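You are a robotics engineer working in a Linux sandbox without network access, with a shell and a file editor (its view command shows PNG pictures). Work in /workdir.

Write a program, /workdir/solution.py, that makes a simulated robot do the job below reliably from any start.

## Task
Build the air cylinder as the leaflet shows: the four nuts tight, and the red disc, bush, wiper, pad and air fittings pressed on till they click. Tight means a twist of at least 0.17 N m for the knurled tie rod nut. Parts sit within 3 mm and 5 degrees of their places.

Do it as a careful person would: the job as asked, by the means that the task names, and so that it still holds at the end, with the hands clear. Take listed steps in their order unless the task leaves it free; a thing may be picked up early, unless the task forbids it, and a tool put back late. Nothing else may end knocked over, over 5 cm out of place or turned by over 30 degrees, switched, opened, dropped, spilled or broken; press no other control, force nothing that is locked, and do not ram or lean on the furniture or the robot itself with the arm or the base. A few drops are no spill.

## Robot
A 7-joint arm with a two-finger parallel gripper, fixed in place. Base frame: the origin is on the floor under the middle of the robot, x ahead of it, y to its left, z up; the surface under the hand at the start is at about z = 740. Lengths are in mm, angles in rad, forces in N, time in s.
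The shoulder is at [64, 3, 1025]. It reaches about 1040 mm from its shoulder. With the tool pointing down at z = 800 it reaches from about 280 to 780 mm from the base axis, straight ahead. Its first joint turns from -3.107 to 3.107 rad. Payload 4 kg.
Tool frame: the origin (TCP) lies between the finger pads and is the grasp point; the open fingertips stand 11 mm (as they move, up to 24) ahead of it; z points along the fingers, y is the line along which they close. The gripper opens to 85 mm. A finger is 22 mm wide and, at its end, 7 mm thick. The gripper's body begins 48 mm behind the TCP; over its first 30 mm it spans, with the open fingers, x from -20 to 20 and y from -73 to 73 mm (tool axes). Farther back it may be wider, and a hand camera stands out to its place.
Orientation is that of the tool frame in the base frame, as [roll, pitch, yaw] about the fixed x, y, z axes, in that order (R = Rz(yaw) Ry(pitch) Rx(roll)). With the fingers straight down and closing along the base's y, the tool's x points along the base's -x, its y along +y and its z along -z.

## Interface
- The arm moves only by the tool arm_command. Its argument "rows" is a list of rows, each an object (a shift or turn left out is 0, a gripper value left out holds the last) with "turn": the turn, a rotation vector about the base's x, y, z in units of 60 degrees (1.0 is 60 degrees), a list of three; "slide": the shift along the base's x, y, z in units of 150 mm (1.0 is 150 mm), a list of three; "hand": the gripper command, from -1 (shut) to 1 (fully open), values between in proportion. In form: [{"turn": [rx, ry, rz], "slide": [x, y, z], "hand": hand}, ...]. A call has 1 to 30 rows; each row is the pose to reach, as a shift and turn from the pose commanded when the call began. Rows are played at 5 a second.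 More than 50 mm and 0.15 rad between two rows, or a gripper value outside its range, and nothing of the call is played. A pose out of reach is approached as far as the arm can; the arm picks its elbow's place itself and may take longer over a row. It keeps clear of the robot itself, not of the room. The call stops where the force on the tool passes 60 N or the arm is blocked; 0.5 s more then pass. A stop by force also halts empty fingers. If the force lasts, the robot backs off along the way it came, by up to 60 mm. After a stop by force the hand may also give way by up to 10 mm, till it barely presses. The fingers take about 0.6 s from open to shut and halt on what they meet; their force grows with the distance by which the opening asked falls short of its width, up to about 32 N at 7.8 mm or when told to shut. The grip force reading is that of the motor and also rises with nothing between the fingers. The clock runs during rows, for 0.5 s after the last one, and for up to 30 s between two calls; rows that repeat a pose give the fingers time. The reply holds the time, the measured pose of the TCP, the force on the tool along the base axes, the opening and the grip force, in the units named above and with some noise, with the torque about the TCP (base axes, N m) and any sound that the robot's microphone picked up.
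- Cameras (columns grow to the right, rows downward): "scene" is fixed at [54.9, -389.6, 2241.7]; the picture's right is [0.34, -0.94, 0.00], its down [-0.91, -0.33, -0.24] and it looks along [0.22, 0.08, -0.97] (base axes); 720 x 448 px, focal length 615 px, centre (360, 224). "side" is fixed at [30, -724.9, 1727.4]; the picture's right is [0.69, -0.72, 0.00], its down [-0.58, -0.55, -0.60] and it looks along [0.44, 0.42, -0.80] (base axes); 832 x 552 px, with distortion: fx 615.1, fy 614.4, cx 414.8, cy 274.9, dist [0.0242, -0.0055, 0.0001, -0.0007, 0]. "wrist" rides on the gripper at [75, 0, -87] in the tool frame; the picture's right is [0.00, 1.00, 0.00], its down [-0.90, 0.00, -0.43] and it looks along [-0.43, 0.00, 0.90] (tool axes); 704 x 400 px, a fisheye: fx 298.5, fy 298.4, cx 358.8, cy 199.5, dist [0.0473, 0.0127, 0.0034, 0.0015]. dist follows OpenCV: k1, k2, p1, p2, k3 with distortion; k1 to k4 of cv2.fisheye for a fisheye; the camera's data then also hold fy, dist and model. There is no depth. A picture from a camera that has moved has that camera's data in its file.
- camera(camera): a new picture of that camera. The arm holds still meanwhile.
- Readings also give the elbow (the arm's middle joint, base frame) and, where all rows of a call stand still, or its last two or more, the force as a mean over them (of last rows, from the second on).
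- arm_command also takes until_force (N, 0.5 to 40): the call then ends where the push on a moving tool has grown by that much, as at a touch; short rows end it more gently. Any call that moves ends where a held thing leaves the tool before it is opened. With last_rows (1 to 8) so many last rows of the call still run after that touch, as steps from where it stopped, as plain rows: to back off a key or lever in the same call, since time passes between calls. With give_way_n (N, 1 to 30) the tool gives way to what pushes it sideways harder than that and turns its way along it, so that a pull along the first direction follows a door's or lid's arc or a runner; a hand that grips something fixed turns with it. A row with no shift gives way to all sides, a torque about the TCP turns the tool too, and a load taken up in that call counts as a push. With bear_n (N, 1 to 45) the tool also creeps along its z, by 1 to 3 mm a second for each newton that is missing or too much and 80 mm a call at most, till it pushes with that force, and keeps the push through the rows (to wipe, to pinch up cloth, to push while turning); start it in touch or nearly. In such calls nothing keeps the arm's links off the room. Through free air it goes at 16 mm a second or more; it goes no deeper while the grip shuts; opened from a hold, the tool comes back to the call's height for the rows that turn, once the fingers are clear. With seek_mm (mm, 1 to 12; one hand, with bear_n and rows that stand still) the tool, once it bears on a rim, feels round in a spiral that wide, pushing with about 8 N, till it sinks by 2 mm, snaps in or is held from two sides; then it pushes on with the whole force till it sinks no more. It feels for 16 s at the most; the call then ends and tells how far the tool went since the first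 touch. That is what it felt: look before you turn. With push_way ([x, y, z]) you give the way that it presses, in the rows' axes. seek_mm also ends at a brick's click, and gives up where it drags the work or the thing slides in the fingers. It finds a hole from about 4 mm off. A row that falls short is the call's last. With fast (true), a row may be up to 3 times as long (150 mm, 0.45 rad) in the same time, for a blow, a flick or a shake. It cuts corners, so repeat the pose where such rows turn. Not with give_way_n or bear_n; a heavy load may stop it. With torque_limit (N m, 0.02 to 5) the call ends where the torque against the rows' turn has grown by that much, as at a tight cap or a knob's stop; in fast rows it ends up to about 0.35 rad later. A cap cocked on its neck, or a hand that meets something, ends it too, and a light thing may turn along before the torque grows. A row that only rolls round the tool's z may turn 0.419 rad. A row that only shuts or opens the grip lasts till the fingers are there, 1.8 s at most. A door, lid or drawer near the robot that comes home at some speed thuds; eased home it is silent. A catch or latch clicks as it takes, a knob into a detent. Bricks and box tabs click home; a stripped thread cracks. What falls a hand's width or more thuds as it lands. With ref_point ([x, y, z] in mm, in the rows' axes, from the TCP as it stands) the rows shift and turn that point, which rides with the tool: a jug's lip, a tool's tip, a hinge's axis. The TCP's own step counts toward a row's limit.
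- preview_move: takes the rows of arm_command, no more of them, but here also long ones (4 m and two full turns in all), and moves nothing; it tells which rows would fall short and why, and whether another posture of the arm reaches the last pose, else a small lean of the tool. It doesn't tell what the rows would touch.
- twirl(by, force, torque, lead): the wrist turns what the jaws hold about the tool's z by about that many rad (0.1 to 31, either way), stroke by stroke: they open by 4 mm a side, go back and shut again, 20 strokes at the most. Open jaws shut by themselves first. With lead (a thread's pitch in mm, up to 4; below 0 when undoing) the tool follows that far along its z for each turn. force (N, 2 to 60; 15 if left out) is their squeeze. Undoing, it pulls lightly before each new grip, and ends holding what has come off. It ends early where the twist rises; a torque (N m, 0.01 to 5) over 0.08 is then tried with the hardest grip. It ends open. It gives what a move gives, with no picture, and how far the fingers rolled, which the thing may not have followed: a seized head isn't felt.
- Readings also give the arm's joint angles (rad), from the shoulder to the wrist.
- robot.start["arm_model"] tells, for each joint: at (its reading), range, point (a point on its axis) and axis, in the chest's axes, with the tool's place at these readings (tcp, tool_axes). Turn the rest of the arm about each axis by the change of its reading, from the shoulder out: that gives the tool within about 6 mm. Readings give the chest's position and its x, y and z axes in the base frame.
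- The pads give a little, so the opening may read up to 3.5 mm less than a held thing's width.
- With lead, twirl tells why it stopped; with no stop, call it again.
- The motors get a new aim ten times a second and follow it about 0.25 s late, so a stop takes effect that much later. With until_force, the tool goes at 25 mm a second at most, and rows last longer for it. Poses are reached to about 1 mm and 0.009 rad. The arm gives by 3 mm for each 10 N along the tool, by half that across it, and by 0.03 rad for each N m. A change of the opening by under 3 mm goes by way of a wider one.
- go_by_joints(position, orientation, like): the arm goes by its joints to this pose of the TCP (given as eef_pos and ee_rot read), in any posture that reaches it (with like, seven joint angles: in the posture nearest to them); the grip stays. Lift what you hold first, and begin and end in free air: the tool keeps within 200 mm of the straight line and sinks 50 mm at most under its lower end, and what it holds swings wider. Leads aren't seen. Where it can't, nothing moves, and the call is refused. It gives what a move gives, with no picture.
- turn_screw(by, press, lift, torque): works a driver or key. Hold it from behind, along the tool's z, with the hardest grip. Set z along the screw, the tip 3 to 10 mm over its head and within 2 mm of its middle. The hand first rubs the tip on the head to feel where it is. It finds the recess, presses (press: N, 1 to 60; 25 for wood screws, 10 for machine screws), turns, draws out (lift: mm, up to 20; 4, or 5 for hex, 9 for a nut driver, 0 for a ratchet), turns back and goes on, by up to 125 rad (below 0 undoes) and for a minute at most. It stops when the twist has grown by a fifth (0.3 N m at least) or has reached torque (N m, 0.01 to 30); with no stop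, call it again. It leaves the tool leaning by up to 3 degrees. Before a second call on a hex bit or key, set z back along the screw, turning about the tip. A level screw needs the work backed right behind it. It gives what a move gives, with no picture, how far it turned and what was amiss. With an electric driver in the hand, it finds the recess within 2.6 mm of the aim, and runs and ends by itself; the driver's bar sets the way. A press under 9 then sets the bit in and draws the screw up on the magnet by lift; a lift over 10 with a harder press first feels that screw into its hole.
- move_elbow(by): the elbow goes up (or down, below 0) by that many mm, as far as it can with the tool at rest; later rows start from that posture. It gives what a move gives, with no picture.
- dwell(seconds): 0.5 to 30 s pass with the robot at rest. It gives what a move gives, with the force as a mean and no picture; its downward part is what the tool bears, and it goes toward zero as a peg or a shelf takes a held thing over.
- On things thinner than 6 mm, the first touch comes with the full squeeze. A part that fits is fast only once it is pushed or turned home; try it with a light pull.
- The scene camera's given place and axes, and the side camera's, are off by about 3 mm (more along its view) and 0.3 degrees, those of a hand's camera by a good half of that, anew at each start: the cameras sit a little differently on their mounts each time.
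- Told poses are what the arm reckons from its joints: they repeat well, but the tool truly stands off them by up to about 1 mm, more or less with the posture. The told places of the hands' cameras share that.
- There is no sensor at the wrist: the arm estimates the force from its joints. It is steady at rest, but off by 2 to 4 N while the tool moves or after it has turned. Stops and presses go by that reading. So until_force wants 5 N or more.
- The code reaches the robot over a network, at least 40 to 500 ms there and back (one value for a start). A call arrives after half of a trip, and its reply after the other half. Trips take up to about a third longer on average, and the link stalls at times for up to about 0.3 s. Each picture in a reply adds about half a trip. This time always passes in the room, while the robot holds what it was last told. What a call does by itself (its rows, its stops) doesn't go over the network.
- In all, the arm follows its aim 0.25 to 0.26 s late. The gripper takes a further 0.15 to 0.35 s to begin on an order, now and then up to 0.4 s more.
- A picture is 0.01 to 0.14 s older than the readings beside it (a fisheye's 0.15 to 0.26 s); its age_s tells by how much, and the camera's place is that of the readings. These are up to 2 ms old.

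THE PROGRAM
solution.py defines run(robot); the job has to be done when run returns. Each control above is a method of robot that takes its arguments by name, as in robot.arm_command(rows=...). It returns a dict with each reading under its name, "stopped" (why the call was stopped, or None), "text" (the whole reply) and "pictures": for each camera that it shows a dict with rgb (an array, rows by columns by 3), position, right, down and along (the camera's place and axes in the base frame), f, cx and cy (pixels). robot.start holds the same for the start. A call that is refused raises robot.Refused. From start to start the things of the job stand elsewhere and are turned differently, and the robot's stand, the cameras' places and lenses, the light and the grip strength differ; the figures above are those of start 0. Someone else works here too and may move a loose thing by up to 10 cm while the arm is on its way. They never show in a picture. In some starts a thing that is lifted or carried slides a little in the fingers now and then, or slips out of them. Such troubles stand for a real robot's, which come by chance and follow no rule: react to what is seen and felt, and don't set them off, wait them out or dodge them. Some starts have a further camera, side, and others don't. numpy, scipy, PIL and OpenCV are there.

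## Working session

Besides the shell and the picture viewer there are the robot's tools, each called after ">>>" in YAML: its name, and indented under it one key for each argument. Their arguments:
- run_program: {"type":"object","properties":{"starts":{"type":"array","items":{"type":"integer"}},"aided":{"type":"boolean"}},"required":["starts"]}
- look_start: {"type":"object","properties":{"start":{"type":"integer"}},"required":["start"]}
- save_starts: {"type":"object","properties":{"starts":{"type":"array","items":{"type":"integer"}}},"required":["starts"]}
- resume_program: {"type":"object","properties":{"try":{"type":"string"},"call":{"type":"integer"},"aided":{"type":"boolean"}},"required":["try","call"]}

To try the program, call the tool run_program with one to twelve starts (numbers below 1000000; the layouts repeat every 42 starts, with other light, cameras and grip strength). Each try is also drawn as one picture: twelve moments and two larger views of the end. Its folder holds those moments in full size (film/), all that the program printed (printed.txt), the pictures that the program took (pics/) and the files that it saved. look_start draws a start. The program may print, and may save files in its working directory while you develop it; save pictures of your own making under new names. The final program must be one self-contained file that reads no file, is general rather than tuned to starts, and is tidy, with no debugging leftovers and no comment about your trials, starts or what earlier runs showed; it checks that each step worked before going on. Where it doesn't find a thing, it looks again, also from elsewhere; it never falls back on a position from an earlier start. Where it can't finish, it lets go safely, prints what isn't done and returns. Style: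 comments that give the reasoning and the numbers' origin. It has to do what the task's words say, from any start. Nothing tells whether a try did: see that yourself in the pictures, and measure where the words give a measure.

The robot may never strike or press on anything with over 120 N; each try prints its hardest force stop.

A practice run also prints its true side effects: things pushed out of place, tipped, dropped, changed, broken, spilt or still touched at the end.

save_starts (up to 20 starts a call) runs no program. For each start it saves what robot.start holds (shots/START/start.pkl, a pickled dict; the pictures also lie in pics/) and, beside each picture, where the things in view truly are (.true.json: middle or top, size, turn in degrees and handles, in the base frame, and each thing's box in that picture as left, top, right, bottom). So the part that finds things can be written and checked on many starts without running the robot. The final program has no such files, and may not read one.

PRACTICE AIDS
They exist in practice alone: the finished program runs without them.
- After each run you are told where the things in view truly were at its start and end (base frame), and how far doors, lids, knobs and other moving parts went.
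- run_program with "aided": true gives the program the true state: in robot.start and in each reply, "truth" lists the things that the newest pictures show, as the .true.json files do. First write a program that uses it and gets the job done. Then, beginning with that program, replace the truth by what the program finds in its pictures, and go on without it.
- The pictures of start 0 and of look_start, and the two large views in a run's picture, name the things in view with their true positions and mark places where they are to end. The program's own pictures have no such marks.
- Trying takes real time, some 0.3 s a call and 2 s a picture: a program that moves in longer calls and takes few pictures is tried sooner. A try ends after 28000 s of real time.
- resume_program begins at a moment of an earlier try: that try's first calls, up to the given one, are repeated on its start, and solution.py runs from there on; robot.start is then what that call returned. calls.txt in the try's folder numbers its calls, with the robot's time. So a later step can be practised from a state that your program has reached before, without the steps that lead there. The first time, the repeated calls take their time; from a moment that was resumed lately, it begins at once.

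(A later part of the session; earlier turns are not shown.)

```bash
cd /workdir/dev; ./lc 043_start14 'JOB 11' 'JOB 12' | head -70 | cut -c1-230
```

```text
JOB 11 fit nut after call 334 real 704
 TRUTH [815.0, 357.0, 751.0] fix [ 218.3 -273.8] foot 0.0 tilt 0 yaw 74.0
 recheck nut 1 [814.66 357.7 751.23]  tilt 0.0 s 0.99 False
 #339 14 until=10 [806.8, 353.2, 802.4] y0.52 l-0.00 -0.36 o 36.3 0.0 t 788.6 
 TRUTH [815.0, 357.0, 751.0] fix [ 218.3 -273.8] foot 0.0 tilt 0 yaw 74.0
 recheck nut 2 [814.71 357.65 751.23]  tilt 0.0 s 0.97 False
 #341 5 until=6 [813.8, 357.0, 781.7] y0.52 l-0.00 -0.36 o 36.3 0.0 t 791.0 
HELD nut [-13.38 -0. 39.17] pitch -0.361
 #345 9 until=6 [282.0, 410.3, 816.1] y-0.00 l-0.00 -0.36 o 10.6 0.1 t 802.1 stop 1: the held thing left the tool 
SETBACK the part slipped out of the fingers
 find nut 0.51/0.24@466,470,22,89 0.37/0.08@575,386,11,0 0.36/0.38@473,464,15,16
 find nut 0.55/0.36@535,401,22,90 0.47/0.34@537,399,21,0 0.45/0.47@543,392,23,43
 find nut 1.21/0.94@258,379,11,179 0.97/0.57@260,380,11,0 0.92/0.53@258,379,11,89
 TRUTH [259.0, 380.0, 751.0] fix [-158.7 135.5] foot 0.0 tilt 180 yaw -133.0
 recheck nut 1 [258.78 379.95 751.23]  tilt 180.0 s 0.99 False
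 find nut 1.32/0.89@258,379,11,0
 TRUTH [259.0, 380.0, 751.0] fix [-158.7 135.5] foot 0.0 tilt 180 yaw -133.0
 recheck nut 2 [258.81 379.91 751.23]  tilt 180.0 s 0.95 False
 TRUTH [227.0, 324.0, 751.0] fix [-221. 118.5] foot 0.0 tilt 180 yaw -134.0
 recheck nut 3 [258.81 379.91 751.23]  tilt 180.0 s 0.59 True
 find nut 1.12/0.78@228,324,11,90 1.02/0.87@227,324,11,179 0.73/0.39@238,326,12,89
 TRUTH [227.0, 324.0, 751.0] fix [-221. 118.5] foot 0.0 tilt 180 yaw -134.0
 recheck nut 2 [228.2 324.16 751.93]  tilt 90.0 s 0.58 False
 #362 8 until=6 [236.8, 326.8, 766.6] y-2.91 l0.00 -0.68 o 36.3 0.2 t 859.6 
HELD nut [ 6.47 -0. 24.46] pitch 0.887
 #366 9 until=6 [270.7, 410.9, 767.4] y-3.14 l0.00 0.67 o 24.1 36.0 t 871.0 stop 9: FORCE 
 TRUTH [280.0, 406.0, 752.0] fix [-125.5 139. ] foot -3.0 tilt 90 yaw -103.0
 recheck nut 1 [280.22 406.78 751.23]  tilt 0.0 s 0.58 False
 find nut 1.33/0.92@280,406,12,89 0.99/0.59@280,406,11,0
 TRUTH [280.0, 406.0, 752.0] fix [-125.5 139. ] foot -3.0 tilt 90 yaw -103.0
 recheck nut 2 [280.04 406.34 751.93]  tilt 90.0 s 0.90 False
 #375 15 until=10 [301.8, 400.8, 803.0] y2.91 l0.00 -0.37 o 36.0 0.1 t 894.9 
 TRUTH [280.0, 406.0, 752.0] fix [-125.5 139. ] foot -3.0 tilt 90 yaw -103.0
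 recheck nut 3 [280.03 406.43 751.93]  tilt 90.0 s 0.90 False
 #377 8 until=6 [288.1, 403.5, 767.1] y2.91 l0.00 -0.37 o 36.0 0.1 t 898.8 
HELD nut [13.66 -0. 21.95] pitch 1.203
 #381 9 until=6 [290.8, 405.9, 767.8] y2.62 l-0.00 -0.36 o 23.1 35.7 t 907.1 stop 9: FORCE 
 TRUTH [283.0, 410.0, 752.0] fix [-120.6 139.7] foot -3.0 tilt 90 yaw -120.0
 recheck nut 1 [283.03 410.51 751.93]  tilt 90.0 s 0.92 False
 find nut 1.37/0.92@283,410,12,90 0.97/0.56@283,410,11,0
 TRUTH [283.0, 410.0, 752.0] fix [-120.6 139.7] foot -3.0 tilt 90 yaw -120.0
 recheck nut 2 [282.97 410.43 751.93]  tilt 90.0 s 0.89 False
 #388 14 until=10 [303.1, 398.5, 802.2] y2.61 l0.00 -0.36 o 36.3 0.2 t 922.0 
 TRUTH [283.0, 410.0, 752.0] fix [-120.6 139.7] foot -3.0 tilt 90 yaw -120.0
 recheck nut 3 [282.87 410.61 751.93]  tilt 90.0 s 0.89 False
 #390 9 until=6 [286.2, 408.3, 766.9] y2.62 l0.01 -0.37 o 36.3 0.0 t 926.7 
HELD nut [ 9.11 0. 19.58] pitch 1.208
 #394 9 until=6 [287.7, 407.9, 766.9] y2.61 l-0.00 -0.36 o 23.1 36.4 t 934.6 stop 9: FORCE 
 TRUTH [284.0, 410.0, 752.0] fix [-119.9 139. ] foot -3.0 tilt 90 yaw -120.0
 recheck nut 1 [284.09 410.01 751.93]  tilt 90.0 s 0.92 False
 find nut 1.36/0.92@284,410,12,89 0.95/0.54@284,410,11,0
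 TRUTH [284.0, 410.0, 752.0] fix [-119.9 139. ] foot -3.0 tilt 90 yaw -120.0
 recheck nut 2 [284.25 410.25 751.93]  tilt 90.0 s 0.90 False
 #401 15 until=10 [298.8, 401.8, 802.7] y2.62 l0.00 -0.36 o 36.0 0.2 t 949.1 
 TRUTH [284.0, 410.0, 752.0] fix [-119.9 139. ] foot -3.0 tilt 90 yaw -120.0
 recheck nut 3 [284.3 410.23 751.93]  tilt 90.0 s 0.91 False
 #403 8 until=6 [287.3, 408.6, 767.1] y2.62 l0.00 -0.36 o 36.0 0.1 t 953.9 
HELD nut [ 8.52 0. 19.33] pitch 1.210
 #407 9 until=6 [286.2, 409.4, 766.9] y2.62 l0.00 -0.36 o 23.1 35.5 t 961.9 stop 9: FORCE 
 TRUTH [283.0, 411.0, 752.0] fix [-119.9 140.4] foot -3.0 tilt 90 yaw -120.0
 recheck nut 1 [283.23 411.2 751.93]  tilt 90.0 s 0.93 False
 find nut 1.38/0.93@283,411,12,89 0.99/0.58@283,411,11,0
 TRUTH [283.0, 411.0, 752.0] fix [-119.9 140.4] foot -3.0 tilt 90 yaw -120.0
 recheck nut 2 [283.05 411.15 751.93]  tilt 90.0 s 0.90 False
 #414 14 until=10 [302.6, 399.1, 803.2] y2.61 l-0.00 -0.37 o 36.0 0.1 t 975.4 
 TRUTH [283.0, 411.0, 752.0] fix [-119.9 140.4] foot -3.0 tilt 90 yaw -120.0
 recheck nut 3 [283.3 411.3 751.93]  tilt 90.0 s 0.89 False
 #416 9 until=6 [286.4, 409.7, 766.9] y2.61 l-0.00 -0.37 o 36.0 0.2 t 980.4 
HELD nut [ 8.61 0. 19.71] pitch 1.208
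 #420 9 until=6 [286.4, 408.9, 767.5] y2.62 l-0.00 -0.36 o 23.1 36.1 t 988.4 stop 9: FORCE 
```

```bash
cd /workdir/dev; ./lc 043_start14 'JOB 11' 'JOB 12' | tail -n +71 | grep -v 'recheck\|until=10\|find nut 1.3' | uniq | awk '!(/TRUTH/ && $0==p){print} {if(/TRUTH/)p=$0}' | tail -60 | cut -c1-150
```

```text
 #543 8 until=6 [264.6, 433.7, 766.8] y2.62 l0.01 -0.47 o 36.3 0.0 t 1251.3 
HELD nut [12.83 0. 23.17] pitch 1.102
 #546 27 [263.7, 430.3, 806.8] y0.33 l0.01 -0.47 o 10.6 0.1 t 1264.9 stop 20: the held thing left the tool 
SETBACK the arm did not get through (stop 20: the held thing left the tool)
 #547 2 [264.0, 429.4, 806.4] y0.33 l0.01 -0.47 o 10.6 0.0 t 1266.0 ['heard: thud, thud']
 find nut 0.54/0.38@469,309,21,89 0.50/0.24@499,337,22,90 0.49/0.54@453,454,20,117
 find pressure pad 1.39/0.97@151,507,11,0
 find rod bush 1.20/0.79@717,73,11,0 0.86/0.50@722,72,12,79 0.70/0.49@726,78,12,179
 find rod wiper ring 1.17/0.82@225,639,4,0
 find nut 0.57/0.55@491,445,27,112 0.44/0.35@493,452,21,90 0.30/0.35@414,417,22,90
 find air fitting 1.43/0.97@530,321,14,0 1.30/0.86@774,166,14,0
 TRUTH [467.0, 438.0, 870.0] fix [29.4 29.5] foot 118.0 tilt 0 yaw -170.0
 find nut 0.53/0.31@407,409,21,89 0.52/0.48@404,409,21,47 0.52/0.36@391,417,22,90
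SETBACK the nut is not where it was
 find nut 0.40/0.15@518,370,21,89 0.32/0.29@530,355,15,151 0.32/0.09@519,370,21,0
 find nut 0.46/0.52@410,379,21,89 0.44/0.61@413,377,28,93 0.41/0.41@416,411,15,163
 find nut 0.41/0.22@498,323,21,90 0.34/0.43@418,372,22,90 0.34/0.34@413,414,22,89
 find pressure pad 1.39/0.97@151,507,11,0
 find rod bush 1.21/0.79@717,72,11,0 0.87/0.52@719,74,12,79 0.69/0.47@726,77,12,179
 find rod wiper ring 1.19/0.84@226,639,4,0
 find nut 0.49/0.40@455,450,21,90 0.37/0.53@490,447,26,113 0.31/0.46@453,449,19,25
 find air fitting 1.41/0.97@530,321,14,0 1.28/0.86@774,166,14,0
 find nut 0.38/0.16@481,460,22,89 0.36/0.18@530,408,22,89 0.34/0.20@388,414,22,89
 find nut 0.35/0.49@442,346,21,0 0.26/0.09@445,446,22,89 0.26/0.48@415,375,22,89
 find nut 0.55/0.43@529,353,22,90 0.43/0.27@527,352,21,0 0.37/0.40@451,452,22,90
 find pressure pad 1.35/0.93@151,507,11,0
 find rod bush 1.25/0.85@717,72,11,0
 find rod wiper ring 1.22/0.89@226,639,4,0
 find nut 0.49/0.35@440,468,21,0 0.46/0.51@436,463,32,39 0.46/0.39@550,371,14,22
 find air fitting 1.39/0.96@775,166,14,0 1.36/0.91@530,321,14,0
 find pressure pad 1.32/0.91@151,507,11,0
 find rod bush 1.30/0.89@717,73,11,0
 find rod wiper ring 1.22/0.85@225,639,4,0
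 find nut 0.69/0.51@518,417,21,89 0.53/0.52@521,415,21,0 0.50/0.55@516,420,23,155
 find air fitting 1.37/0.93@774,166,14,0 1.34/0.95@530,321,14,0
 TRUTH [509.0, 396.0, 870.0] fix [ 29.4 -29.9] foot 118.0 tilt 0 yaw 71.0
 find nut 0.69/0.48@440,455,22,89 0.57/0.62@445,452,28,65 0.52/0.45@474,333,18,136
NOTE shove inf None
SETBACK the nut can't be reached
 find nut 0.58/0.41@490,347,15,16 0.53/0.35@490,346,21,0 0.45/0.13@525,376,22,90
 find nut 0.50/0.28@480,310,22,89 0.46/0.59@461,327,22,82 0.41/0.70@413,375,22,89
 find nut 0.44/0.23@491,319,21,89 0.43/0.63@415,373,21,0 0.42/0.57@442,346,22,90
 find pressure pad 1.39/0.97@151,507,11,0
 find rod bush 1.20/0.79@717,72,11,0 0.89/0.53@719,74,12,79 0.68/0.46@727,78,12,179
 find rod wiper ring 1.18/0.84@225,640,4,0
 find nut 0.45/0.40@455,450,21,90 0.33/0.35@414,417,21,89 0.23/0.33@418,371,22,89
 find air fitting 1.41/0.97@530,321,14,0 1.29/0.87@775,166,14,0
 find nut 0.37/0.16@474,466,22,90 0.31/0.13@414,449,21,90 0.31/0.14@530,410,22,89
 find nut 0.42/0.24@526,351,21,0 0.30/0.45@451,337,21,0 0.28/0.41@416,414,16,167
 find nut 0.55/0.41@528,353,22,90 0.43/0.26@526,351,21,0 0.38/0.40@452,451,21,90
 find pressure pad 1.34/0.93@151,507,11,0
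 find rod bush 1.24/0.84@717,72,11,0 0.73/0.42@714,70,12,79 0.50/0.41@721,72,11,179
 find rod wiper ring 1.22/0.90@226,639,4,0
 find nut 0.47/0.33@437,470,21,89 0.43/0.33@446,475,22,90 0.42/0.45@448,480,15,47
 find air fitting 1.37/0.96@775,166,14,0 1.34/0.89@530,321,14,0
 find pressure pad 1.33/0.91@151,507,11,0
 find rod bush 1.26/0.85@717,73,12,0
 find rod wiper ring 1.22/0.84@225,639,4,0
 find nut 0.52/0.52@521,415,21,0 0.51/0.56@515,421,21,47 0.44/0.59@444,344,22,89
 find air fitting 1.36/0.92@774,166,14,0 1.34/0.94@530,321,14,0
```

```bash
cd /workdir/dev; for s in 11 16 23; do ./lc 043_start$s 'JOB 0' 'JOB 1' | grep -v 'until=' | head -24 | cut -c1-170; grep -m3 '  hold' ../runs/043_start$s/log.txt | grep seal; done
```

```text
JOB 0 fit barrel seal after call 44 real 147
 TRUTH [474.0, -321.0, 747.0] fix [ 52.9 158.9] foot -2.0 tilt 10 yaw -105.0
 recheck barrel seal 1 [ 472.71 -320.9 745.19]  tilt 9.7 s 0.86 False
 TRUTH [474.0, -321.0, 747.0] fix [ 52.9 158.9] foot -2.0 tilt 10 yaw -105.0
 recheck barrel seal 2 [ 472.87 -321.02 745.48]  tilt 9.7 s 0.85 False
 TRUTH [474.0, -321.0, 747.0] fix [ 52.9 158.9] foot -2.0 tilt 10 yaw -105.0
 recheck barrel seal 3 [ 472.81 -321.12 745.38]  tilt 9.8 s 0.80 False
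HELD barrel seal [-0.07 0. 18.61] pitch 0.001
 TRUTH [325.0, -397.0, 884.0] fix [ 1.1 -0.1] foot 139.0 tilt 6 yaw -80.0
 hold barrel seal | [-0.2 0.4 -0.1] 0.00 s=0.50 | [-0.2 -0.3 2.1] 0.00 s=0.11 | [-0.5 0.5 -2.2] -0.07 s=0.58 NOTENOTE
SETBACK the barrel seal does not go in
 TRUTH [592.0, -12.0, 742.0] fix [-81.7 461.1] foot 0.0 tilt 0 yaw -94.0
 recheck barrel seal 1 [591.44 -13. 741.13]  tilt 0.0 s 0.98 False
 TRUTH [592.0, -12.0, 742.0] fix [-81.7 461.1] foot 0.0 tilt 0 yaw -94.0
 recheck barrel seal 2 [591.34 -13.15 741.13]  tilt 0.0 s 0.97 False
HELD barrel seal [-0.17 0. 19.97] pitch -0.002
 TRUTH [325.0, -396.0, 883.0] fix [0.4 0.6] foot 140.0 tilt 1 yaw -79.0
 hold barrel seal | [-0.3 0.2 -0.5] -0.00 s=0.88 | [ 0.1 0.2 -1. ] -0.00 s=0.75 | [ 0.3 0.4 -1.2] -0.00 s=0.57 
JOB 1 fit piston rod after call 184 real 349
  hold barrel seal | [-0.2  0.4 -0.1] 0.00 s=0.50 | [-0.2 -0.3  2.1] 0.00 s=0.11 | [-0.5  0.5 -2.2] -0.07 s=0.58 NOTENOTE
  hold barrel seal | [-0.3  0.2 -0.5] -0.00 s=0.88 | [ 0.1  0.2 -1. ] -0.00 s=0.75 | [ 0.3  0.4 -1.2] -0.00 s=0.57 
JOB 0 fit barrel seal after call 43 real 183
 TRUTH [592.0, 47.0, 748.0] fix [ 81.3 196.8] foot 0.0 tilt 13 yaw -91.0
 recheck barrel seal 1 [592.11 46.96 748.5 ]  tilt 11.5 s 0.78 False
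 TRUTH [592.0, 47.0, 748.0] fix [ 81.3 196.8] foot 0.0 tilt 13 yaw -91.0
 recheck barrel seal 2 [592.09 46.82 748.5 ]  tilt 11.5 s 0.75 False
HELD barrel seal [ 0.58 -0. 20.24] pitch -0.004
 TRUTH [510.0, -150.0, 884.0] fix [-0.7 -0.3] foot 139.0 tilt 7 yaw -45.0
 hold barrel seal | [-0.2 0.4 0.1] 0.00 s=0.50 | [-0. 0.1 1.7] -0.00 s=0.27 | [ 1. 0.7 -3.2] 0.09 s=0.60 NOTENOTE
SETBACK the barrel seal does not go in
 TRUTH [410.0, 330.0, 742.0] fix [-100.8 479.7] foot 0.0 tilt 0 yaw -43.0
 recheck barrel seal 1 [411.07 329.79 742.78]  tilt 0.0 s 0.90 False
 TRUTH [410.0, 330.0, 742.0] fix [-100.8 479.7] foot 0.0 tilt 0 yaw -43.0
 recheck barrel seal 2 [411.16 329.69 742.78]  tilt 0.0 s 0.91 False
HELD barrel seal [ 0.25 -0. 19.42] pitch -0.002
 TRUTH [510.0, -150.0, 883.0] fix [-0.7 -0.3] foot 140.0 tilt 0 yaw -36.0
 hold barrel seal | [-0. 0.1 -0.3] -0.00 s=0.88 | [ 0. 0.1 -0.4] -0.00 s=0.76 | [-0.1 0.1 -0.3] -0.00 s=0.58 
JOB 1 fit piston rod after call 166 real 341
  hold barrel seal | [-0.2  0.4  0.1] 0.00 s=0.50 | [-0.   0.1  1.7] -0.00 s=0.27 | [ 1.   0.7 -3.2] 0.09 s=0.60 NOTENOTE
  hold barrel seal | [-0.   0.1 -0.3] -0.00 s=0.88 | [ 0.   0.1 -0.4] -0.00 s=0.76 | [-0.1  0.1 -0.3] -0.00 s=0.58 
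JOB 0 fit barrel seal after call 43 real 174
 TRUTH [630.0, 41.0, 742.0] fix [120.3 140.3] foot 0.0 tilt 0 yaw -103.0
 recheck barrel seal 1 [629.57 41.59 741.93]  tilt 0.0 s 0.93 False
 TRUTH [630.0, 41.0, 742.0] fix [120.3 140.3] foot 0.0 tilt 0 yaw -103.0
 recheck barrel seal 2 [629.73 41.49 741.93]  tilt 0.0 s 0.95 False
HELD barrel seal [ 0.42 0. 19.87] pitch -0.001
 TRUTH [510.0, -100.0, 886.0] fix [ 0. -0.5] foot 141.0 tilt 4 yaw -132.0
 hold barrel seal | [ 0.2 0.1 -0.1] 0.00 s=0.16 | [ 0. -0.1 2.9] 0.00 s=-0.01 | [-0.2 -0. -4.3] -0.00 s=0.57 NOTENOTE
SETBACK the barrel seal does not go in
 TRUTH [429.0, 361.0, 742.0] fix [-80. 460.7] foot 0.0 tilt 0 yaw -128.0
 recheck barrel seal 1 [428.85 360.72 741.93]  tilt 0.0 s 0.95 False
 TRUTH [429.0, 361.0, 742.0] fix [-80. 460.7] foot 0.0 tilt 0 yaw -128.0
 recheck barrel seal 2 [428.94 360.67 741.93]  tilt 0.0 s 0.94 False
HELD barrel seal [ 0.01 0. 19.97] pitch 0.002
 TRUTH [510.0, -99.0, 884.0] fix [0. 0.5] foot 141.0 tilt 2 yaw -127.0
 hold barrel seal | [-0.5 0.1 -0.2] -0.00 s=0.72 | [-0.1 0.3 -1. ] -0.00 s=0.70 | [ 0.7 0.6 -2.7] 0.00 s=0.59 
JOB 1 fit piston rod after call 248 real 437
  hold barrel seal | [ 0.2  0.1 -0.1] 0.00 s=0.16 | [ 0.  -0.1  2.9] 0.00 s=-0.01 | [-0.2 -0.  -4.3] -0.00 s=0.57 NOTENOTE
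  hold barrel seal | [-0.5  0.1 -0.2] -0.00 s=0.72 | [-0.1  0.3 -1. ] -0.00 s=0.70 | [ 0.7  0.6 -2.7] 0.00 s=0.59 
```

```bash
cd /workdir/dev; for s in 11 16 23; do F=1 ./lf 043_start$s 'HELD barrel seal' 'JOB 1' | head -22 | cut -c1-150;  grep '  foot' ../runs/043_start$s/log.txt | head -7 | tr '\n' ' '; echo; done; grep -c "hold barrel seal.*NOTE" ../runs/0{38,39,40}*/log.txt | grep -v ':0'
```

```text
HELD barrel seal [-0.07 0. 18.61] pitch 0.001
 #53 4 [465.0, -322.1, 790.7] y0.36 l-0.04 -0.16 F [-1.0, 2.3, 0.6] o 56.8 21.2 t 122.4 
 #54 10 [324.2, -396.5, 897.7] y0.79 l-0.00 -0.00 F [-1.6, -0.3, -1.0] o 56.8 20.9 t 125.5 
 TRUTH [325.0, -397.0, 884.0] fix [ 1.1 -0.1] foot 139.0 tilt 6 yaw -80.0
 hold barrel seal | [-0.2 0.4 -0.1] 0.00 s=0.50 | [-0.2 -0.3 2.1] 0.00 s=0.11 | [-0.5 0.5 -2.2] -0.07 s=0.58 NOTENOTE
 #56 2 [322.5, -395.6, 892.6] y0.78 l-0.08 -0.07 F [-0.2, 1.4, 0.0] o 56.8 20.6 t 127.3 
 #57 19 until=6 [323.2, -395.2, 799.9] y0.79 l-0.08 -0.07 F [-1.8, -1.4, -1.1] o 56.8 20.6 t 131.8 
 #58 2 [323.4, -395.5, 802.2] y0.79 l-0.08 -0.07 F [-1.0, -0.1, -0.4] o 56.8 20.3 t 132.9 
 #59 2 [322.3, -395.3, 800.6] y0.79 l-0.08 -0.07 F [-1.5, 0.8, 0.5] o 56.8 20.5 t 134.0 
 #60 6 until=6 [322.9, -395.6, 794.1] y0.79 l-0.08 -0.07 F [0.1, -1.4, 1.5] o 56.8 20.6 t 135.7 stopped in row 5: FORCE 
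 foot 38.6 [0.02 0.36]
 #61 5 [323.1, -395.8, 794.0] y0.78 l-0.08 -0.06 F [0.7, -0.9, 4.0] o 56.8 20.8 t 137.4 
 #62 5 [323.0, -395.6, 794.0] y0.78 l-0.08 -0.06 F [1.6, -2.1, 5.5] o 56.8 20.8 t 139.2 
 #63 5 [323.0, -396.7, 794.1] y0.78 l-0.08 -0.07 F [0.7, 1.1, 5.5] o 56.8 20.8 t 140.9 
 #64 5 [323.6, -395.5, 794.1] y0.79 l-0.08 -0.06 F [0.2, -2.2, 3.4] o 56.8 20.8 t 142.6 
 #65 5 [322.1, -396.4, 795.0] y0.79 l-0.09 -0.07 F [1.7, -0.9, 3.6] o 56.8 20.7 t 144.3 
 #66 5 [323.8, -396.5, 795.1] y0.78 l-0.07 -0.06 F [-2.4, -1.4, 3.7] o 56.8 20.7 t 146.1 
 #67 5 [322.9, -395.3, 794.7] y0.78 l-0.09 -0.06 F [1.2, -3.2, 4.5] o 56.8 21.0 t 147.8 
 #68 5 [322.4, -396.9, 794.3] y0.79 l-0.08 -0.07 F [0.5, -0.4, 6.2] o 56.8 20.7 t 149.5 
 #69 5 [324.0, -395.6, 794.0] y0.78 l-0.08 -0.06 F [-1.3, -2.8, 4.8] o 56.8 21.0 t 151.2 
 #70 5 [322.0, -395.5, 795.1] y0.78 l-0.09 -0.06 F [1.1, -2.4, 5.1] o 56.8 21.0 t 152.9 
 #71 5 [323.5, -397.2, 794.7] y0.78 l-0.08 -0.07 F [0.4, -1.5, 6.7] o 56.8 21.2 t 154.7 
  foot 38.6 [0.02 0.36]   foot 39.1 [ 1.33 -0.69]   foot 38.7 [0.32 0.38]   foot 32.4 [0.11 0.12]   foot 27.4 [0.62 0.58]   foot 95.7 [0.11 0.17]   foot 95.3 [ 0.09 -0.38] 
HELD barrel seal [ 0.58 -0. 20.24] pitch -0.004
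 #50 3 [601.6, 46.6, 795.1] y0.78 l0.14 0.14 F [0.8, 0.0, -0.3] o 58.0 20.9 t 109.2 
 #51 13 [510.2, -151.4, 900.9] y1.57 l0.01 -0.01 F [-0.5, 0.1, -1.3] o 58.0 21.3 t 113.0 
 TRUTH [510.0, -150.0, 884.0] fix [-0.7 -0.3] foot 139.0 tilt 7 yaw -45.0
 hold barrel seal | [-0.2 0.4 0.1] 0.00 s=0.50 | [-0. 0.1 1.7] -0.00 s=0.27 | [ 1. 0.7 -3.2] 0.09 s=0.60 NOTENOTE
 #53 2 [511.8, -150.2, 894.4] y1.57 l0.09 0.08 F [-0.8, 0.4, -1.2] o 58.0 20.9 t 114.4 
 #54 19 until=6 [511.8, -149.9, 802.7] y1.57 l0.09 0.08 F [0.1, -0.3, -0.1] o 58.0 20.8 t 118.8 
 #55 6 until=6 [511.9, -150.2, 796.1] y1.57 l0.09 0.08 F [-0.2, -0.5, 0.5] o 58.0 20.8 t 120.4 stopped in row 5: FORCE 
 foot 38.2 [0.26 0.43]
 #56 5 [512.3, -150.3, 795.8] y1.58 l0.08 0.09 F [-2.4, -0.5, 5.7] o 58.0 20.9 t 122.0 
 #57 5 [511.9, -149.7, 795.9] y1.58 l0.08 0.09 F [-2.5, -0.9, 5.2] o 58.0 20.5 t 123.6 
 #58 5 [511.8, -150.7, 795.9] y1.58 l0.08 0.09 F [-2.1, -0.4, 5.1] o 58.0 20.6 t 125.2 
 #59 5 [512.1, -149.9, 795.6] y1.58 l0.08 0.09 F [-2.1, -1.3, 5.6] o 58.0 20.7 t 126.8 
 #60 5 [510.9, -150.6, 795.9] y1.58 l0.08 0.09 F [-1.4, -1.2, 5.1] o 58.0 20.7 t 128.4 
 #61 5 [512.4, -150.5, 796.0] y1.58 l0.09 0.08 F [-4.3, 0.0, 5.7] o 58.0 21.3 t 130.0 
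 #62 5 [511.6, -149.0, 795.7] y1.57 l0.08 0.09 F [-1.2, -1.8, 4.6] o 58.0 20.6 t 131.6 
 #63 5 [511.7, -150.9, 796.1] y1.58 l0.08 0.09 F [-0.3, 1.5, 4.9] o 58.0 20.9 t 133.2 
 #64 5 [512.5, -150.3, 795.9] y1.57 l0.08 0.09 F [-3.5, -0.4, 6.1] o 58.0 20.4 t 134.8 
 #65 5 [511.2, -149.7, 795.8] y1.57 l0.08 0.09 F [-0.2, -0.7, 5.4] o 58.0 20.4 t 136.4 
 #66 5 [512.2, -151.1, 796.1] y1.58 l0.09 0.08 F [-1.8, 1.5, 7.1] o 58.0 20.5 t 138.0 
 #67 5 [512.2, -149.8, 795.9] y1.57 l0.08 0.09 F [-2.1, -2.7, 5.0] o 58.0 21.7 t 139.6 
 #68 5 [511.1, -150.8, 796.1] y1.58 l0.08 0.09 F [0.1, 0.3, 5.6] o 58.0 20.8 t 141.2 
  foot 38.2 [0.26 0.43]   foot 37.9 [0.22 1.01]   foot 38.4 [-0.02  0.7 ]   foot 37.9 [-0.05  0.01]   foot 38.0 [-0.19  0.19]   foot 37.9 [-0.49 -0.16]   foot 38.9 [0.41 0.14] 
HELD barrel seal [ 0.42 0. 19.87] pitch -0.001
 #50 4 [629.8, 41.1, 789.5] y2.09 l0.00 -0.00 F [1.5, -0.8, -0.1] o 57.5 30.7 t 128.1 
 #51 11 [510.0, -100.2, 899.7] y1.57 l-0.00 -0.01 F [0.6, 0.5, 0.0] o 57.5 30.4 t 131.7 
 TRUTH [510.0, -100.0, 886.0] fix [ 0. -0.5] foot 141.0 tilt 4 yaw -132.0
 hold barrel seal | [ 0.2 0.1 -0.1] 0.00 s=0.16 | [ 0. -0.1 2.9] 0.00 s=-0.01 | [-0.2 -0. -4.3] -0.00 s=0.57 NOTENOTE
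 #53 2 [509.0, -100.2, 892.6] y1.57 l-0.07 -0.01 F [0.7, 1.3, 0.1] o 57.5 30.5 t 133.8 
 #54 19 until=6 [509.5, -100.5, 800.8] y1.57 l-0.07 -0.00 F [0.1, -1.5, -1.1] o 57.5 31.0 t 138.4 
 #55 2 [509.3, -100.5, 802.9] y1.57 l-0.07 -0.00 F [0.6, -0.8, -0.8] o 57.5 30.9 t 139.7 
 #56 2 [508.6, -100.0, 800.3] y1.57 l-0.07 -0.00 F [1.8, -1.3, -1.1] o 57.5 30.7 t 140.9 
 #57 5 until=6 [508.7, -100.0, 794.2] y1.57 l-0.07 -0.00 F [-1.0, 0.6, 3.0] o 57.5 30.4 t 142.6 stopped in row 4: FORCE 
 foot 38.7 [ 0.13 -0.2 ]
 #58 5 [510.1, -99.8, 795.7] y1.58 l-0.07 0.00 F [-2.3, 0.3, 8.9] o 57.5 31.0 t 144.5 
 #59 5 [509.2, -99.7, 793.9] y1.58 l-0.06 -0.01 F [-1.5, -0.1, 7.1] o 57.5 30.5 t 146.3 
 #60 5 [509.7, -100.1, 793.8] y1.58 l-0.06 -0.01 F [-2.8, 2.5, 8.0] o 57.5 30.9 t 148.2 
 #61 5 [510.3, -98.7, 795.4] y1.58 l-0.06 -0.01 F [-4.6, 1.5, 10.3] o 57.5 30.5 t 150.1 
 #62 5 [509.0, -99.8, 793.8] y1.58 l-0.06 -0.01 F [-2.9, 1.7, 7.5] o 57.5 30.9 t 151.9 
 #63 5 [510.1, -99.9, 795.4] y1.58 l-0.06 -0.01 F [-4.2, 1.5, 11.2] o 57.5 30.6 t 153.8 
 #64 5 [509.4, -98.6, 793.9] y1.58 l-0.06 -0.01 F [-3.7, 0.5, 8.4] o 57.5 30.8 t 155.7 
 #65 5 [509.5, -100.6, 793.6] y1.58 l-0.06 -0.01 F [-2.5, 2.0, 8.0] o 57.5 31.1 t 157.5 
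 #66 5 [510.0, -100.2, 793.6] y1.58 l-0.06 -0.01 F [-3.7, 0.5, 8.0] o 57.5 30.8 t 159.4 
 #67 5 [509.7, -99.8, 793.8] y1.58 l-0.06 -0.01 F [-1.8, 2.2, 7.4] o 57.5 30.9 t 161.2 
 #68 5 [509.9, -100.7, 793.8] y1.58 l-0.06 -0.01 F [-2.6, 2.9, 6.8] o 57.5 30.8 t 163.1 
  foot 38.7 [ 0.13 -0.2 ]   foot 38.2 [0.99 0.52]   foot 39.0 [ 2.25 -0.22]   foot 39.0 [ 2.08 -0.12]   foot 38.9 [ 1.91 -0.06]   foot 38.5 [1.17 3.28]   foot 32.9 [0.71 0.5 ] 
../runs/038_start14/log.txt:1
```

```bash
cd /workdir/dev; F=1 ./lf 043_start23 'JOB 23' 'JOB 24' | grep -v 'recheck' | head -40 | cut -c1-170; grep -h 'seen barrel seal' ../runs/04*/log.txt; python au.py 043
```

```text
JOB 23 fit air fitting after call 695 real 1420
 #696 12 [646.4, -403.1, 876.7] y1.57 l0.00 -0.01 F [-0.8, 0.4, -0.3] o 26.0 0.1 t 1662.8 
 TRUTH [628.0, -65.0, 747.0] fix [118.1 34.3] foot 0.0 tilt 90 yaw 171.0
 #698 14 until=10 [646.1, -404.1, 806.7] y1.57 l0.00 -0.01 F [0.1, 0.7, 1.1] o 26.0 0.0 t 1668.1 
 TRUTH [628.0, -65.0, 747.0] fix [118.1 34.3] foot 0.0 tilt 90 yaw 171.0
 #700 6 until=6 [646.3, -403.7, 781.5] y1.57 l0.00 -0.01 F [-0.3, 0.0, -1.4] o 26.0 0.0 t 1672.2 
 #701 2 [646.6, -403.3, 781.3] y1.57 l0.00 0.00 F [-0.5, -1.7, -1.8] o 13.5 31.1 t 1673.9 
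HELD air fitting [ 0.1 0. 41.37] pitch 0.003
 #702 3 [646.8, -403.6, 811.8] y1.57 l0.00 0.00 F [0.0, -0.2, -1.7] o 13.5 31.2 t 1675.3 
 #703 12 [509.7, -156.7, 910.8] y1.57 l0.00 0.00 F [-0.3, -0.6, -1.3] o 13.5 30.8 t 1679.5 
 TRUTH [628.0, -65.0, 747.0] fix [118.1 34.3] foot 0.0 tilt 90 yaw 171.0
 hold air fitting | [-0.2 -0. -0. ] -0.00 s=0.25 | [-0. 0. 1.8] 0.00 s=0.03 | [-6.5 -0. 9.7] 0.06 s=0.45 NOTENOTE
 #705 2 [510.1, -147.6, 918.2] y1.57 l-0.01 0.06 F [-0.1, -0.6, -1.3] o 13.5 31.1 t 1681.6 
 #706 2 until=6 [510.2, -147.6, 911.6] y1.57 l-0.01 0.06 F [0.4, -0.3, 1.0] o 13.5 31.5 t 1682.8 
 #707 2 [510.6, -147.6, 914.1] y1.57 l-0.01 0.06 F [-0.4, -0.1, 0.6] o 13.5 30.9 t 1684.1 
 #708 2 [510.4, -147.7, 911.1] y1.57 l-0.01 0.06 F [1.2, -0.3, 0.5] o 13.5 31.2 t 1685.4 
 #709 2 [510.0, -147.6, 913.2] y1.57 l-0.01 0.06 F [-0.5, -0.9, -0.5] o 13.5 30.8 t 1686.6 
 #710 4 until=6 [509.5, -148.1, 902.3] y1.57 l-0.01 0.07 F [0.3, 0.4, 0.3] o 13.5 30.9 t 1688.3 
 foot 111.9 [ 0.59 -0.34]
 #711 2 [509.7, -148.0, 902.4] y1.57 l-0.01 0.07 F [-0.1, 0.1, 0.2] o 23.5 0.1 t 1690.0 ['heard: thud']
 #712 2 [509.8, -157.5, 910.7] y1.57 l-0.01 0.07 F [0.2, -0.2, 0.7] o 23.5 0.1 t 1691.2 
 #713 3 [510.1, -157.6, 946.9] y1.57 l-0.00 0.00 F [-0.2, -0.6, 0.1] o 0.0 24.6 t 1692.8 
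 #714 9 until=6 [510.3, -157.6, 905.8] y1.57 l-0.00 0.00 F [0.8, 1.1, 0.7] o 0.0 25.1 t 1695.5 
 #715 5 until=8 [510.0, -157.4, 896.0] y1.57 l-0.00 0.00 F [-0.5, 0.0, -0.3] o 0.0 25.0 t 1697.4 
 pressed 8 [-0.12 0.14 -5.97]
 #716 3 until=14 [510.4, -157.3, 892.7] y1.57 l-0.00 0.00 F [0.4, 0.1, 0.2] o 0.0 25.0 t 1698.8 
 pressed 14 [ 0.28 0.24 -9.27]
 #717 4 until=24 [509.8, -157.5, 885.3] y1.57 l-0.00 0.00 F [1.1, 0.1, 0.2] o 0.0 25.3 t 1700.5 
 pressed 24 [ -0.32 0.04 -16.67]
 #718 1 [509.7, -157.1, 906.6] y1.57 l-0.00 0.00 F [0.5, 0.4, -1.5] o 0.0 25.7 t 1701.6 
 #719 3 [510.1, -157.7, 947.2] y1.57 l-0.00 0.00 F [0.9, -0.3, -1.1] o 0.0 25.2 t 1703.0 
 TRUTH [628.0, -65.0, 747.0] fix [118.1 34.3] foot 0.0 tilt 90 yaw 171.0
 seen air fitting 1 [-0. -0.17 17.18] tilt 0.1 s 0.00
 #721 14 [510.1, -157.4, 954.8] y0.01 l0.00 0.00 F [0.1, 2.8, -0.1] o 70.0 0.1 t 1708.7 
 TRUTH [628.0, -65.0, 747.0] fix [118.1 34.3] foot 0.0 tilt 90 yaw 171.0
 seen air fitting 2 [-0.14 -0.19 18.17] tilt 0.3 s 0.00
SETBACK the air fitting has fallen off
 #723 2 [510.0, -157.5, 954.7] y0.01 l0.00 0.00 F [0.1, 2.9, -0.2] o 70.0 0.0 t 1710.7 
 #724 13 [408.5, -248.0, 949.0] y1.02 l0.00 -0.44 F [1.4, 2.5, 0.2] o 85.2 0.1 t 1714.5 
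 TRUTH [628.0, -65.0, 747.0] fix [118.1 34.3] foot 0.0 tilt 90 yaw 171.0
  seen barrel seal 1 [-0.23 -0.32 36.81] tilt 0.4 s 0.13
  seen barrel seal 2 [-0.08 -0.41 36.99] tilt 0.4 s 0.11
  seen barrel seal 1 [-0.08 -0.05 28.11] tilt 0.2 s 0.13
  seen barrel seal 2 [ 0.44 -0.12 30.06] tilt 0.6 s 0.12
  seen barrel seal 1 [-0.01  0.15 29.96] tilt 0.0 s 0.14
  seen barrel seal 2 [-0.03  0.37 29.17] tilt 0.4 s 0.09
  seen barrel seal 1 [-0.22 -0.27 94.13] tilt 0.4 s 0.06
  seen barrel seal 2 [-0.14 -0.25 94.06] tilt 0.3 s 0.06
  seen barrel seal 1 [-0.05 -0.26 90.05] tilt 0.2 s 0.09
  seen barrel seal 2 [-0.08 -0.22 89.8 ] tilt 0.3 s 0.07
  seen barrel seal 1 [ 0.19 -0.01 64.53] tilt 0.3 s 0.07
  seen barrel seal 2 [ 0.11 -0.37 92.59] tilt 0.3 s 0.06
  seen barrel seal 1 [-0.12 -0.25 -0.42] tilt 0.7 s 0.54
  seen barrel seal 1 [ 0.02 -0.15 -0.77] tilt 0.8 s 0.54
barrel seal      find min 0.78 rival 0.93 | recheck mean 0.89 min 0.75 doubts 0 | hold mean 0.74 min 0.16 rival lead max -0.02 0.41 | seen min 0.54
piston rod       find min 0.71 rival 0.74 | recheck mean 0.53 min 0.34 doubts 1 | hold mean 0.64 min 0.58 rival lead max 0.09 0.07 | seen min 9.00
piston seal      find min 1.09 rival 0.00 | recheck mean 0.75 min 0.62 doubts 0 | hold mean 0.96 min 0.90 rival lead max -0.11 -0.23 | seen min 0.77
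sensor ring      find min 1.30 rival 0.00 | recheck mean 0.87 min 0.70 doubts 1 | hold mean 0.95 min 0.90 rival lead max -0.11 -0.22 | seen min 0.42
retaining disc   find min 1.07 rival 0.00 | recheck mean 0.76 min 0.66 doubts 0 | hold mean 0.97 min 0.95 rival lead max -0.12 -0.28 | seen min 9.00
cushion ring     find min 1.15 rival 0.00 | recheck mean 0.83 min 0.72 doubts 0 | hold mean 0.95 min 0.92 rival lead max -0.12 -0.29 | seen min 0.77
cylinder barrel  find min 1.15 rival 0.00 | recheck mean 0.93 min 0.76 doubts 0 | hold mean 0.60 min 0.48 rival lead max -0.03 -0.13 | seen min 0.69
cylinder head    find min 0.96 rival 0.55 | recheck mean 0.83 min 0.47 doubts 1 | hold mean 0.91 min 0.87 rival lead max -0.12 -0.30 | seen min 9.00
tie rod nut      find min 0.99 rival 0.94 | recheck mean 0.89 min 0.16 doubts 3 | hold mean 0.90 min 0.58 rival lead max -0.08 -0.18 | seen min 0.63
rod bush         find min 1.18 rival 0.00 | recheck mean 0.79 min 0.72 doubts 0 | hold mean 0.84 min 0.77 rival lead max -0.10 -0.28 | seen min 9.00
rod wiper ring   find min 1.13 rival 0.00 | recheck mean 0.71 min 0.33 doubts 1 | hold mean 0.70 min 0.58 rival lead max -0.12 -0.13 | seen min 9.00
pressure pad     find min 1.14 rival 0.00 | recheck mean 0.89 min 0.67 doubts 0 | hold mean 0.71 min 0.25 rival lead max 0.36 0.29 | seen min 9.00
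air fitting      find min 0.94 rival 0.52 | recheck mean 0.87 min 0.64 doubts 1 | hold mean 0.81 min 0.25 rival lead max 0.03 0.20 | seen min 0.00
```

```bash
cd /workdir/dev; for f in ../runs/0{38,39,40,41,42,43}*/log.txt; do grep -B1 '  hold.*NOTE' $f | grep -v '^--' | sed 's/.*fix //; s/yaw.*//; s/NOTE//g' | paste - - | sed "s|^|$(echo $f | cut -c9-11,18-19) |" | tr -s ' ' | cut -c1-200; done
```

```text
0380/ [-0.3 -1.1] foot 119.0 tilt 0 	 hold piston rod | [-1.2 0.3 -0.1] -0.00 s=0.49 | [-6.2 0.1 3.6] -0.00 s=0.67 | [-6.8 0.4 4.4] 0.01 s=0.68 
03811 [ 0.4 -1. ] foot 127.0 tilt 2 	 hold piston rod | [0.3 0.1 0. ] -0.00 s=0.47 | [2.9 0.2 0.9] -0.00 s=0.26 | [-1.9 1. 2.8] -0.07 s=0.56 
03814 [-0.2 -0.3] foot 141.0 tilt 2 	 hold barrel seal | [-1.1 0.4 -0.2] -0.00 s=0.57 | [-0.1 0.2 2.7] 0.00 s=0.00 | [-0.1 -0. -3. ] -0.01 s=0.58 
0384/ [-0.5 -0.4] foot 126.0 tilt 1 	 hold piston rod | [0.3 0.2 0.3] 0.00 s=0.71 | [-1.7 0.2 2.4] 0.01 s=0.77 | [-0.5 0.1 1.8] 0.02 s=0.73 
0385/ [0. 0.9] foot 128.0 tilt 0 	 hold piston rod | [ 0.5 -0.5 0. ] 0.00 s=0.49 | [-1. -0.8 3.9] -0.00 s=0.54 | [ 0.4 -0.1 -0.4] -0.01 s=0.52 
03912 [ 67.1 -107.7] foot 0.0 tilt 0 	 hold air fitting | [0. 0. 0.] -0.00 s=0.59 | [-0.6 0.1 0.8] 0.00 s=0.49 | [-15. -0.1 1.5] -0.43 s=0.69 
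03913 [0.6 0.2] foot 175.0 tilt 0 	 hold rod wiper ring | [-0.5 0.2 -0.2] -0.00 s=0.25 | [0. 0.3 1.3] -0.00 s=0.28 | [-3.5 0.4 2.3] -0.47 s=0.26 
03917 [-0.2 -0.2] foot 174.0 tilt 0 	 hold rod wiper ring | [-0.5 0.2 -0.2] -0.00 s=0.23 | [0. 0.2 1.5] -0.00 s=0.26 | [-4.2 0.3 4.2] -0.39 s=0.31 
03917 [-0.2 0.8] foot 174.0 tilt 0 	 hold rod wiper ring | [-0.2 -0.1 -0.1] -0.00 s=0.21 | [ 0. -0. 1.6] -0.00 s=0.25 | [-2.9 0. 3.6] -0.15 s=0.09 
03917 [-0.2 0.8] foot 173.0 tilt 0 	 hold rod wiper ring | [ 0.3 0.1 -0. ] 0.00 s=0.24 | [0. 0.1 0.4] 0.00 s=0.13 | [-2.8 0. 3.6] -0.42 s=0.33 
03917 [ -0.2 -58.2] foot 130.0 tilt 1 	 hold air fitting | [ 0. -0. -0.] -0.00 s=0.45 | [-0.7 -0. 0.9] -0.00 s=0.36 | [-14.3 -0. 3.1] -0.34 s=0.61 
03918 [2.1 0.3] foot 128.0 tilt 0 	 hold piston rod | [ 0.1 0.1 -0.1] 0.00 s=0.52 | [0.5 0.5 2.7] 0.00 s=0.54 | [-1.5 0.6 5.7] -0.03 s=0.44 
0394/ [-0.4 1. ] foot 125.0 tilt 1 	 hold piston rod | [-0.7 -0.3 -0. ] 0.00 s=0.64 | [-1.9 0. -0. ] 0.00 s=0.72 | [-2. -0.3 -1.2] -0.00 s=0.69 
0399/ [0.2 2.5] foot 126.0 tilt 1 	 hold piston rod | [-0.1 -0.1 0.1] -0.00 s=0.63 | [-0.1 -0. 3. ] -0.00 s=0.67 | [-0.4 -0.1 3.6] -0.00 s=0.61 
04011 [0.4 1.8] foot 128.0 tilt 1 	 hold piston rod | [1.5 0.1 0.3] 0.00 s=0.60 | [-1.8 -0.1 -0.1] -0.00 s=0.44 | [-0.2 0.1 4.1] 0.03 s=0.63 
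04020 [ 0.4 -1. ] foot 98.0 tilt 0 	 hold piston rod | [-0.7 0.2 0. ] -0.00 s=0.28 | [-0.2 0.3 31.1] 0.00 s=0.64 | [-0.4 0.3 32.1] 0.00 s=0.54 
04020 [ -0.3 -56.9] foot 127.0 tilt 1 	 hold air fitting | [ 0.3 -0. 0. ] 0.00 s=0.28 | [-0. 0.1 3.8] 0.00 s=0.50 | [-20.6 0.1 6.3] -0.62 s=0.33 
04127 [ 1.9 -14.4] foot 175.0 tilt 2 	 hold cylinder head | [-0.4 0.7 -0.7] -0.00 s=0.78 | [ 0.3 -0.1 -2.5] -0.00 s=0.78 | [-0.1 -0.3 -3.1] -0.02 s=0.59 
0421/ [ 3.3 -13.1] foot 169.0 tilt 8 	 hold cylinder head | [0.2 0.1 0. ] 0.00 s=0.56 | [ 0.3 -0.4 0.1] 0.00 s=0.43 | [ 6. 0.8 -3.3] 0.14 s=0.61 
04227 [-0.8 -0.2] foot 173.0 tilt 6 	 hold pressure pad | [0.5 0.3 0. ] -0.00 s=0.44 | [-0.1 0.4 1. ] -0.00 s=0.28 | [-2.3 -0.2 -0.7] -0.12 s=0.55 
04228 [ 0. -0.1] foot 173.0 tilt 3 	 hold piston seal | [-0.5 0.1 -0.2] -0.00 s=0.73 | [ 0.1 0.1 -1.4] -0.00 s=0.77 | [ 0.2 0.4 -2.2] -0.03 s=0.68 
04229 [ -0.5 -56. ] foot 134.0 tilt 33 	 hold air fitting | [-0. -0. -0.] 0.00 s=0.00 | [ 1.1 -0. 1.6] 0.00 s=-0.12 | [ 1.9 0.5 -6.4] 0.45 s=0.16 
04229 [ -0.5 -58.8] foot 127.0 tilt 2 	 hold air fitting | [1.1 0. 0. ] 0.00 s=0.50 | [1. 0.1 1.7] -0.00 s=0.80 | [-0.6 0.2 3.5] -0.07 s=0.60 
0430/ [-0.3 -1.1] foot 124.0 tilt 1 	 hold piston rod | [-0.2 0.3 -0. ] -0.00 s=0.60 | [-3.6 0.2 2.8] -0.00 s=0.66 | [-8.2 0.4 4.7] -0.04 s=0.60 
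04311 [ 1.1 -0.1] foot 139.0 tilt 6 	 hold barrel seal | [-0.2 0.4 -0.1] 0.00 s=0.50 | [-0.2 -0.3 2.1] 0.00 s=0.11 | [-0.5 0.5 -2.2] -0.07 s=0.58 
04311 [ 0.4 -0.8] foot 124.0 tilt 1 	 hold piston rod | [0.7 0.3 0.1] 0.00 s=0.61 | [-1.8 0.2 2.4] 0.00 s=0.70 | [-1. -0.1 2.6] 0.03 s=0.68 
04316 [-0.7 -0.3] foot 139.0 tilt 7 	 hold barrel seal | [-0.2 0.4 0.1] 0.00 s=0.50 | [-0. 0.1 1.7] -0.00 s=0.27 | [ 1. 0.7 -3.2] 0.09 s=0.60 
04323 [ 0. -0.5] foot 141.0 tilt 4 	 hold barrel seal | [ 0.2 0.1 -0.1] 0.00 s=0.16 | [ 0. -0.1 2.9] 0.00 s=-0.01 | [-0.2 -0. -4.3] -0.00 s=0.57 
04323 [118.1 34.3] foot 0.0 tilt 90 	 hold air fitting | [-0.2 -0. -0. ] -0.00 s=0.25 | [-0. 0. 1.8] 0.00 s=0.03 | [-6.5 -0. 9.7] 0.06 s=0.45 
04323 [ 0.2 82.5] foot 68.0 tilt 1 	 hold air fitting | [0.5 0.1 0. ] -0.00 s=0.79 | [1. 0.1 0.8] -0.00 s=0.82 | [-0.5 -0.2 2.2] -0.05 s=0.62 
04328 [ 0.1 -1.1] foot 171.0 tilt 1 	 hold pressure pad | [-0. 0.1 0. ] 0.00 s=0.25 | [0.2 0.1 3.5] -0.00 s=0.61 | [-4. 0.3 7.1] -0.10 s=0.54 
```

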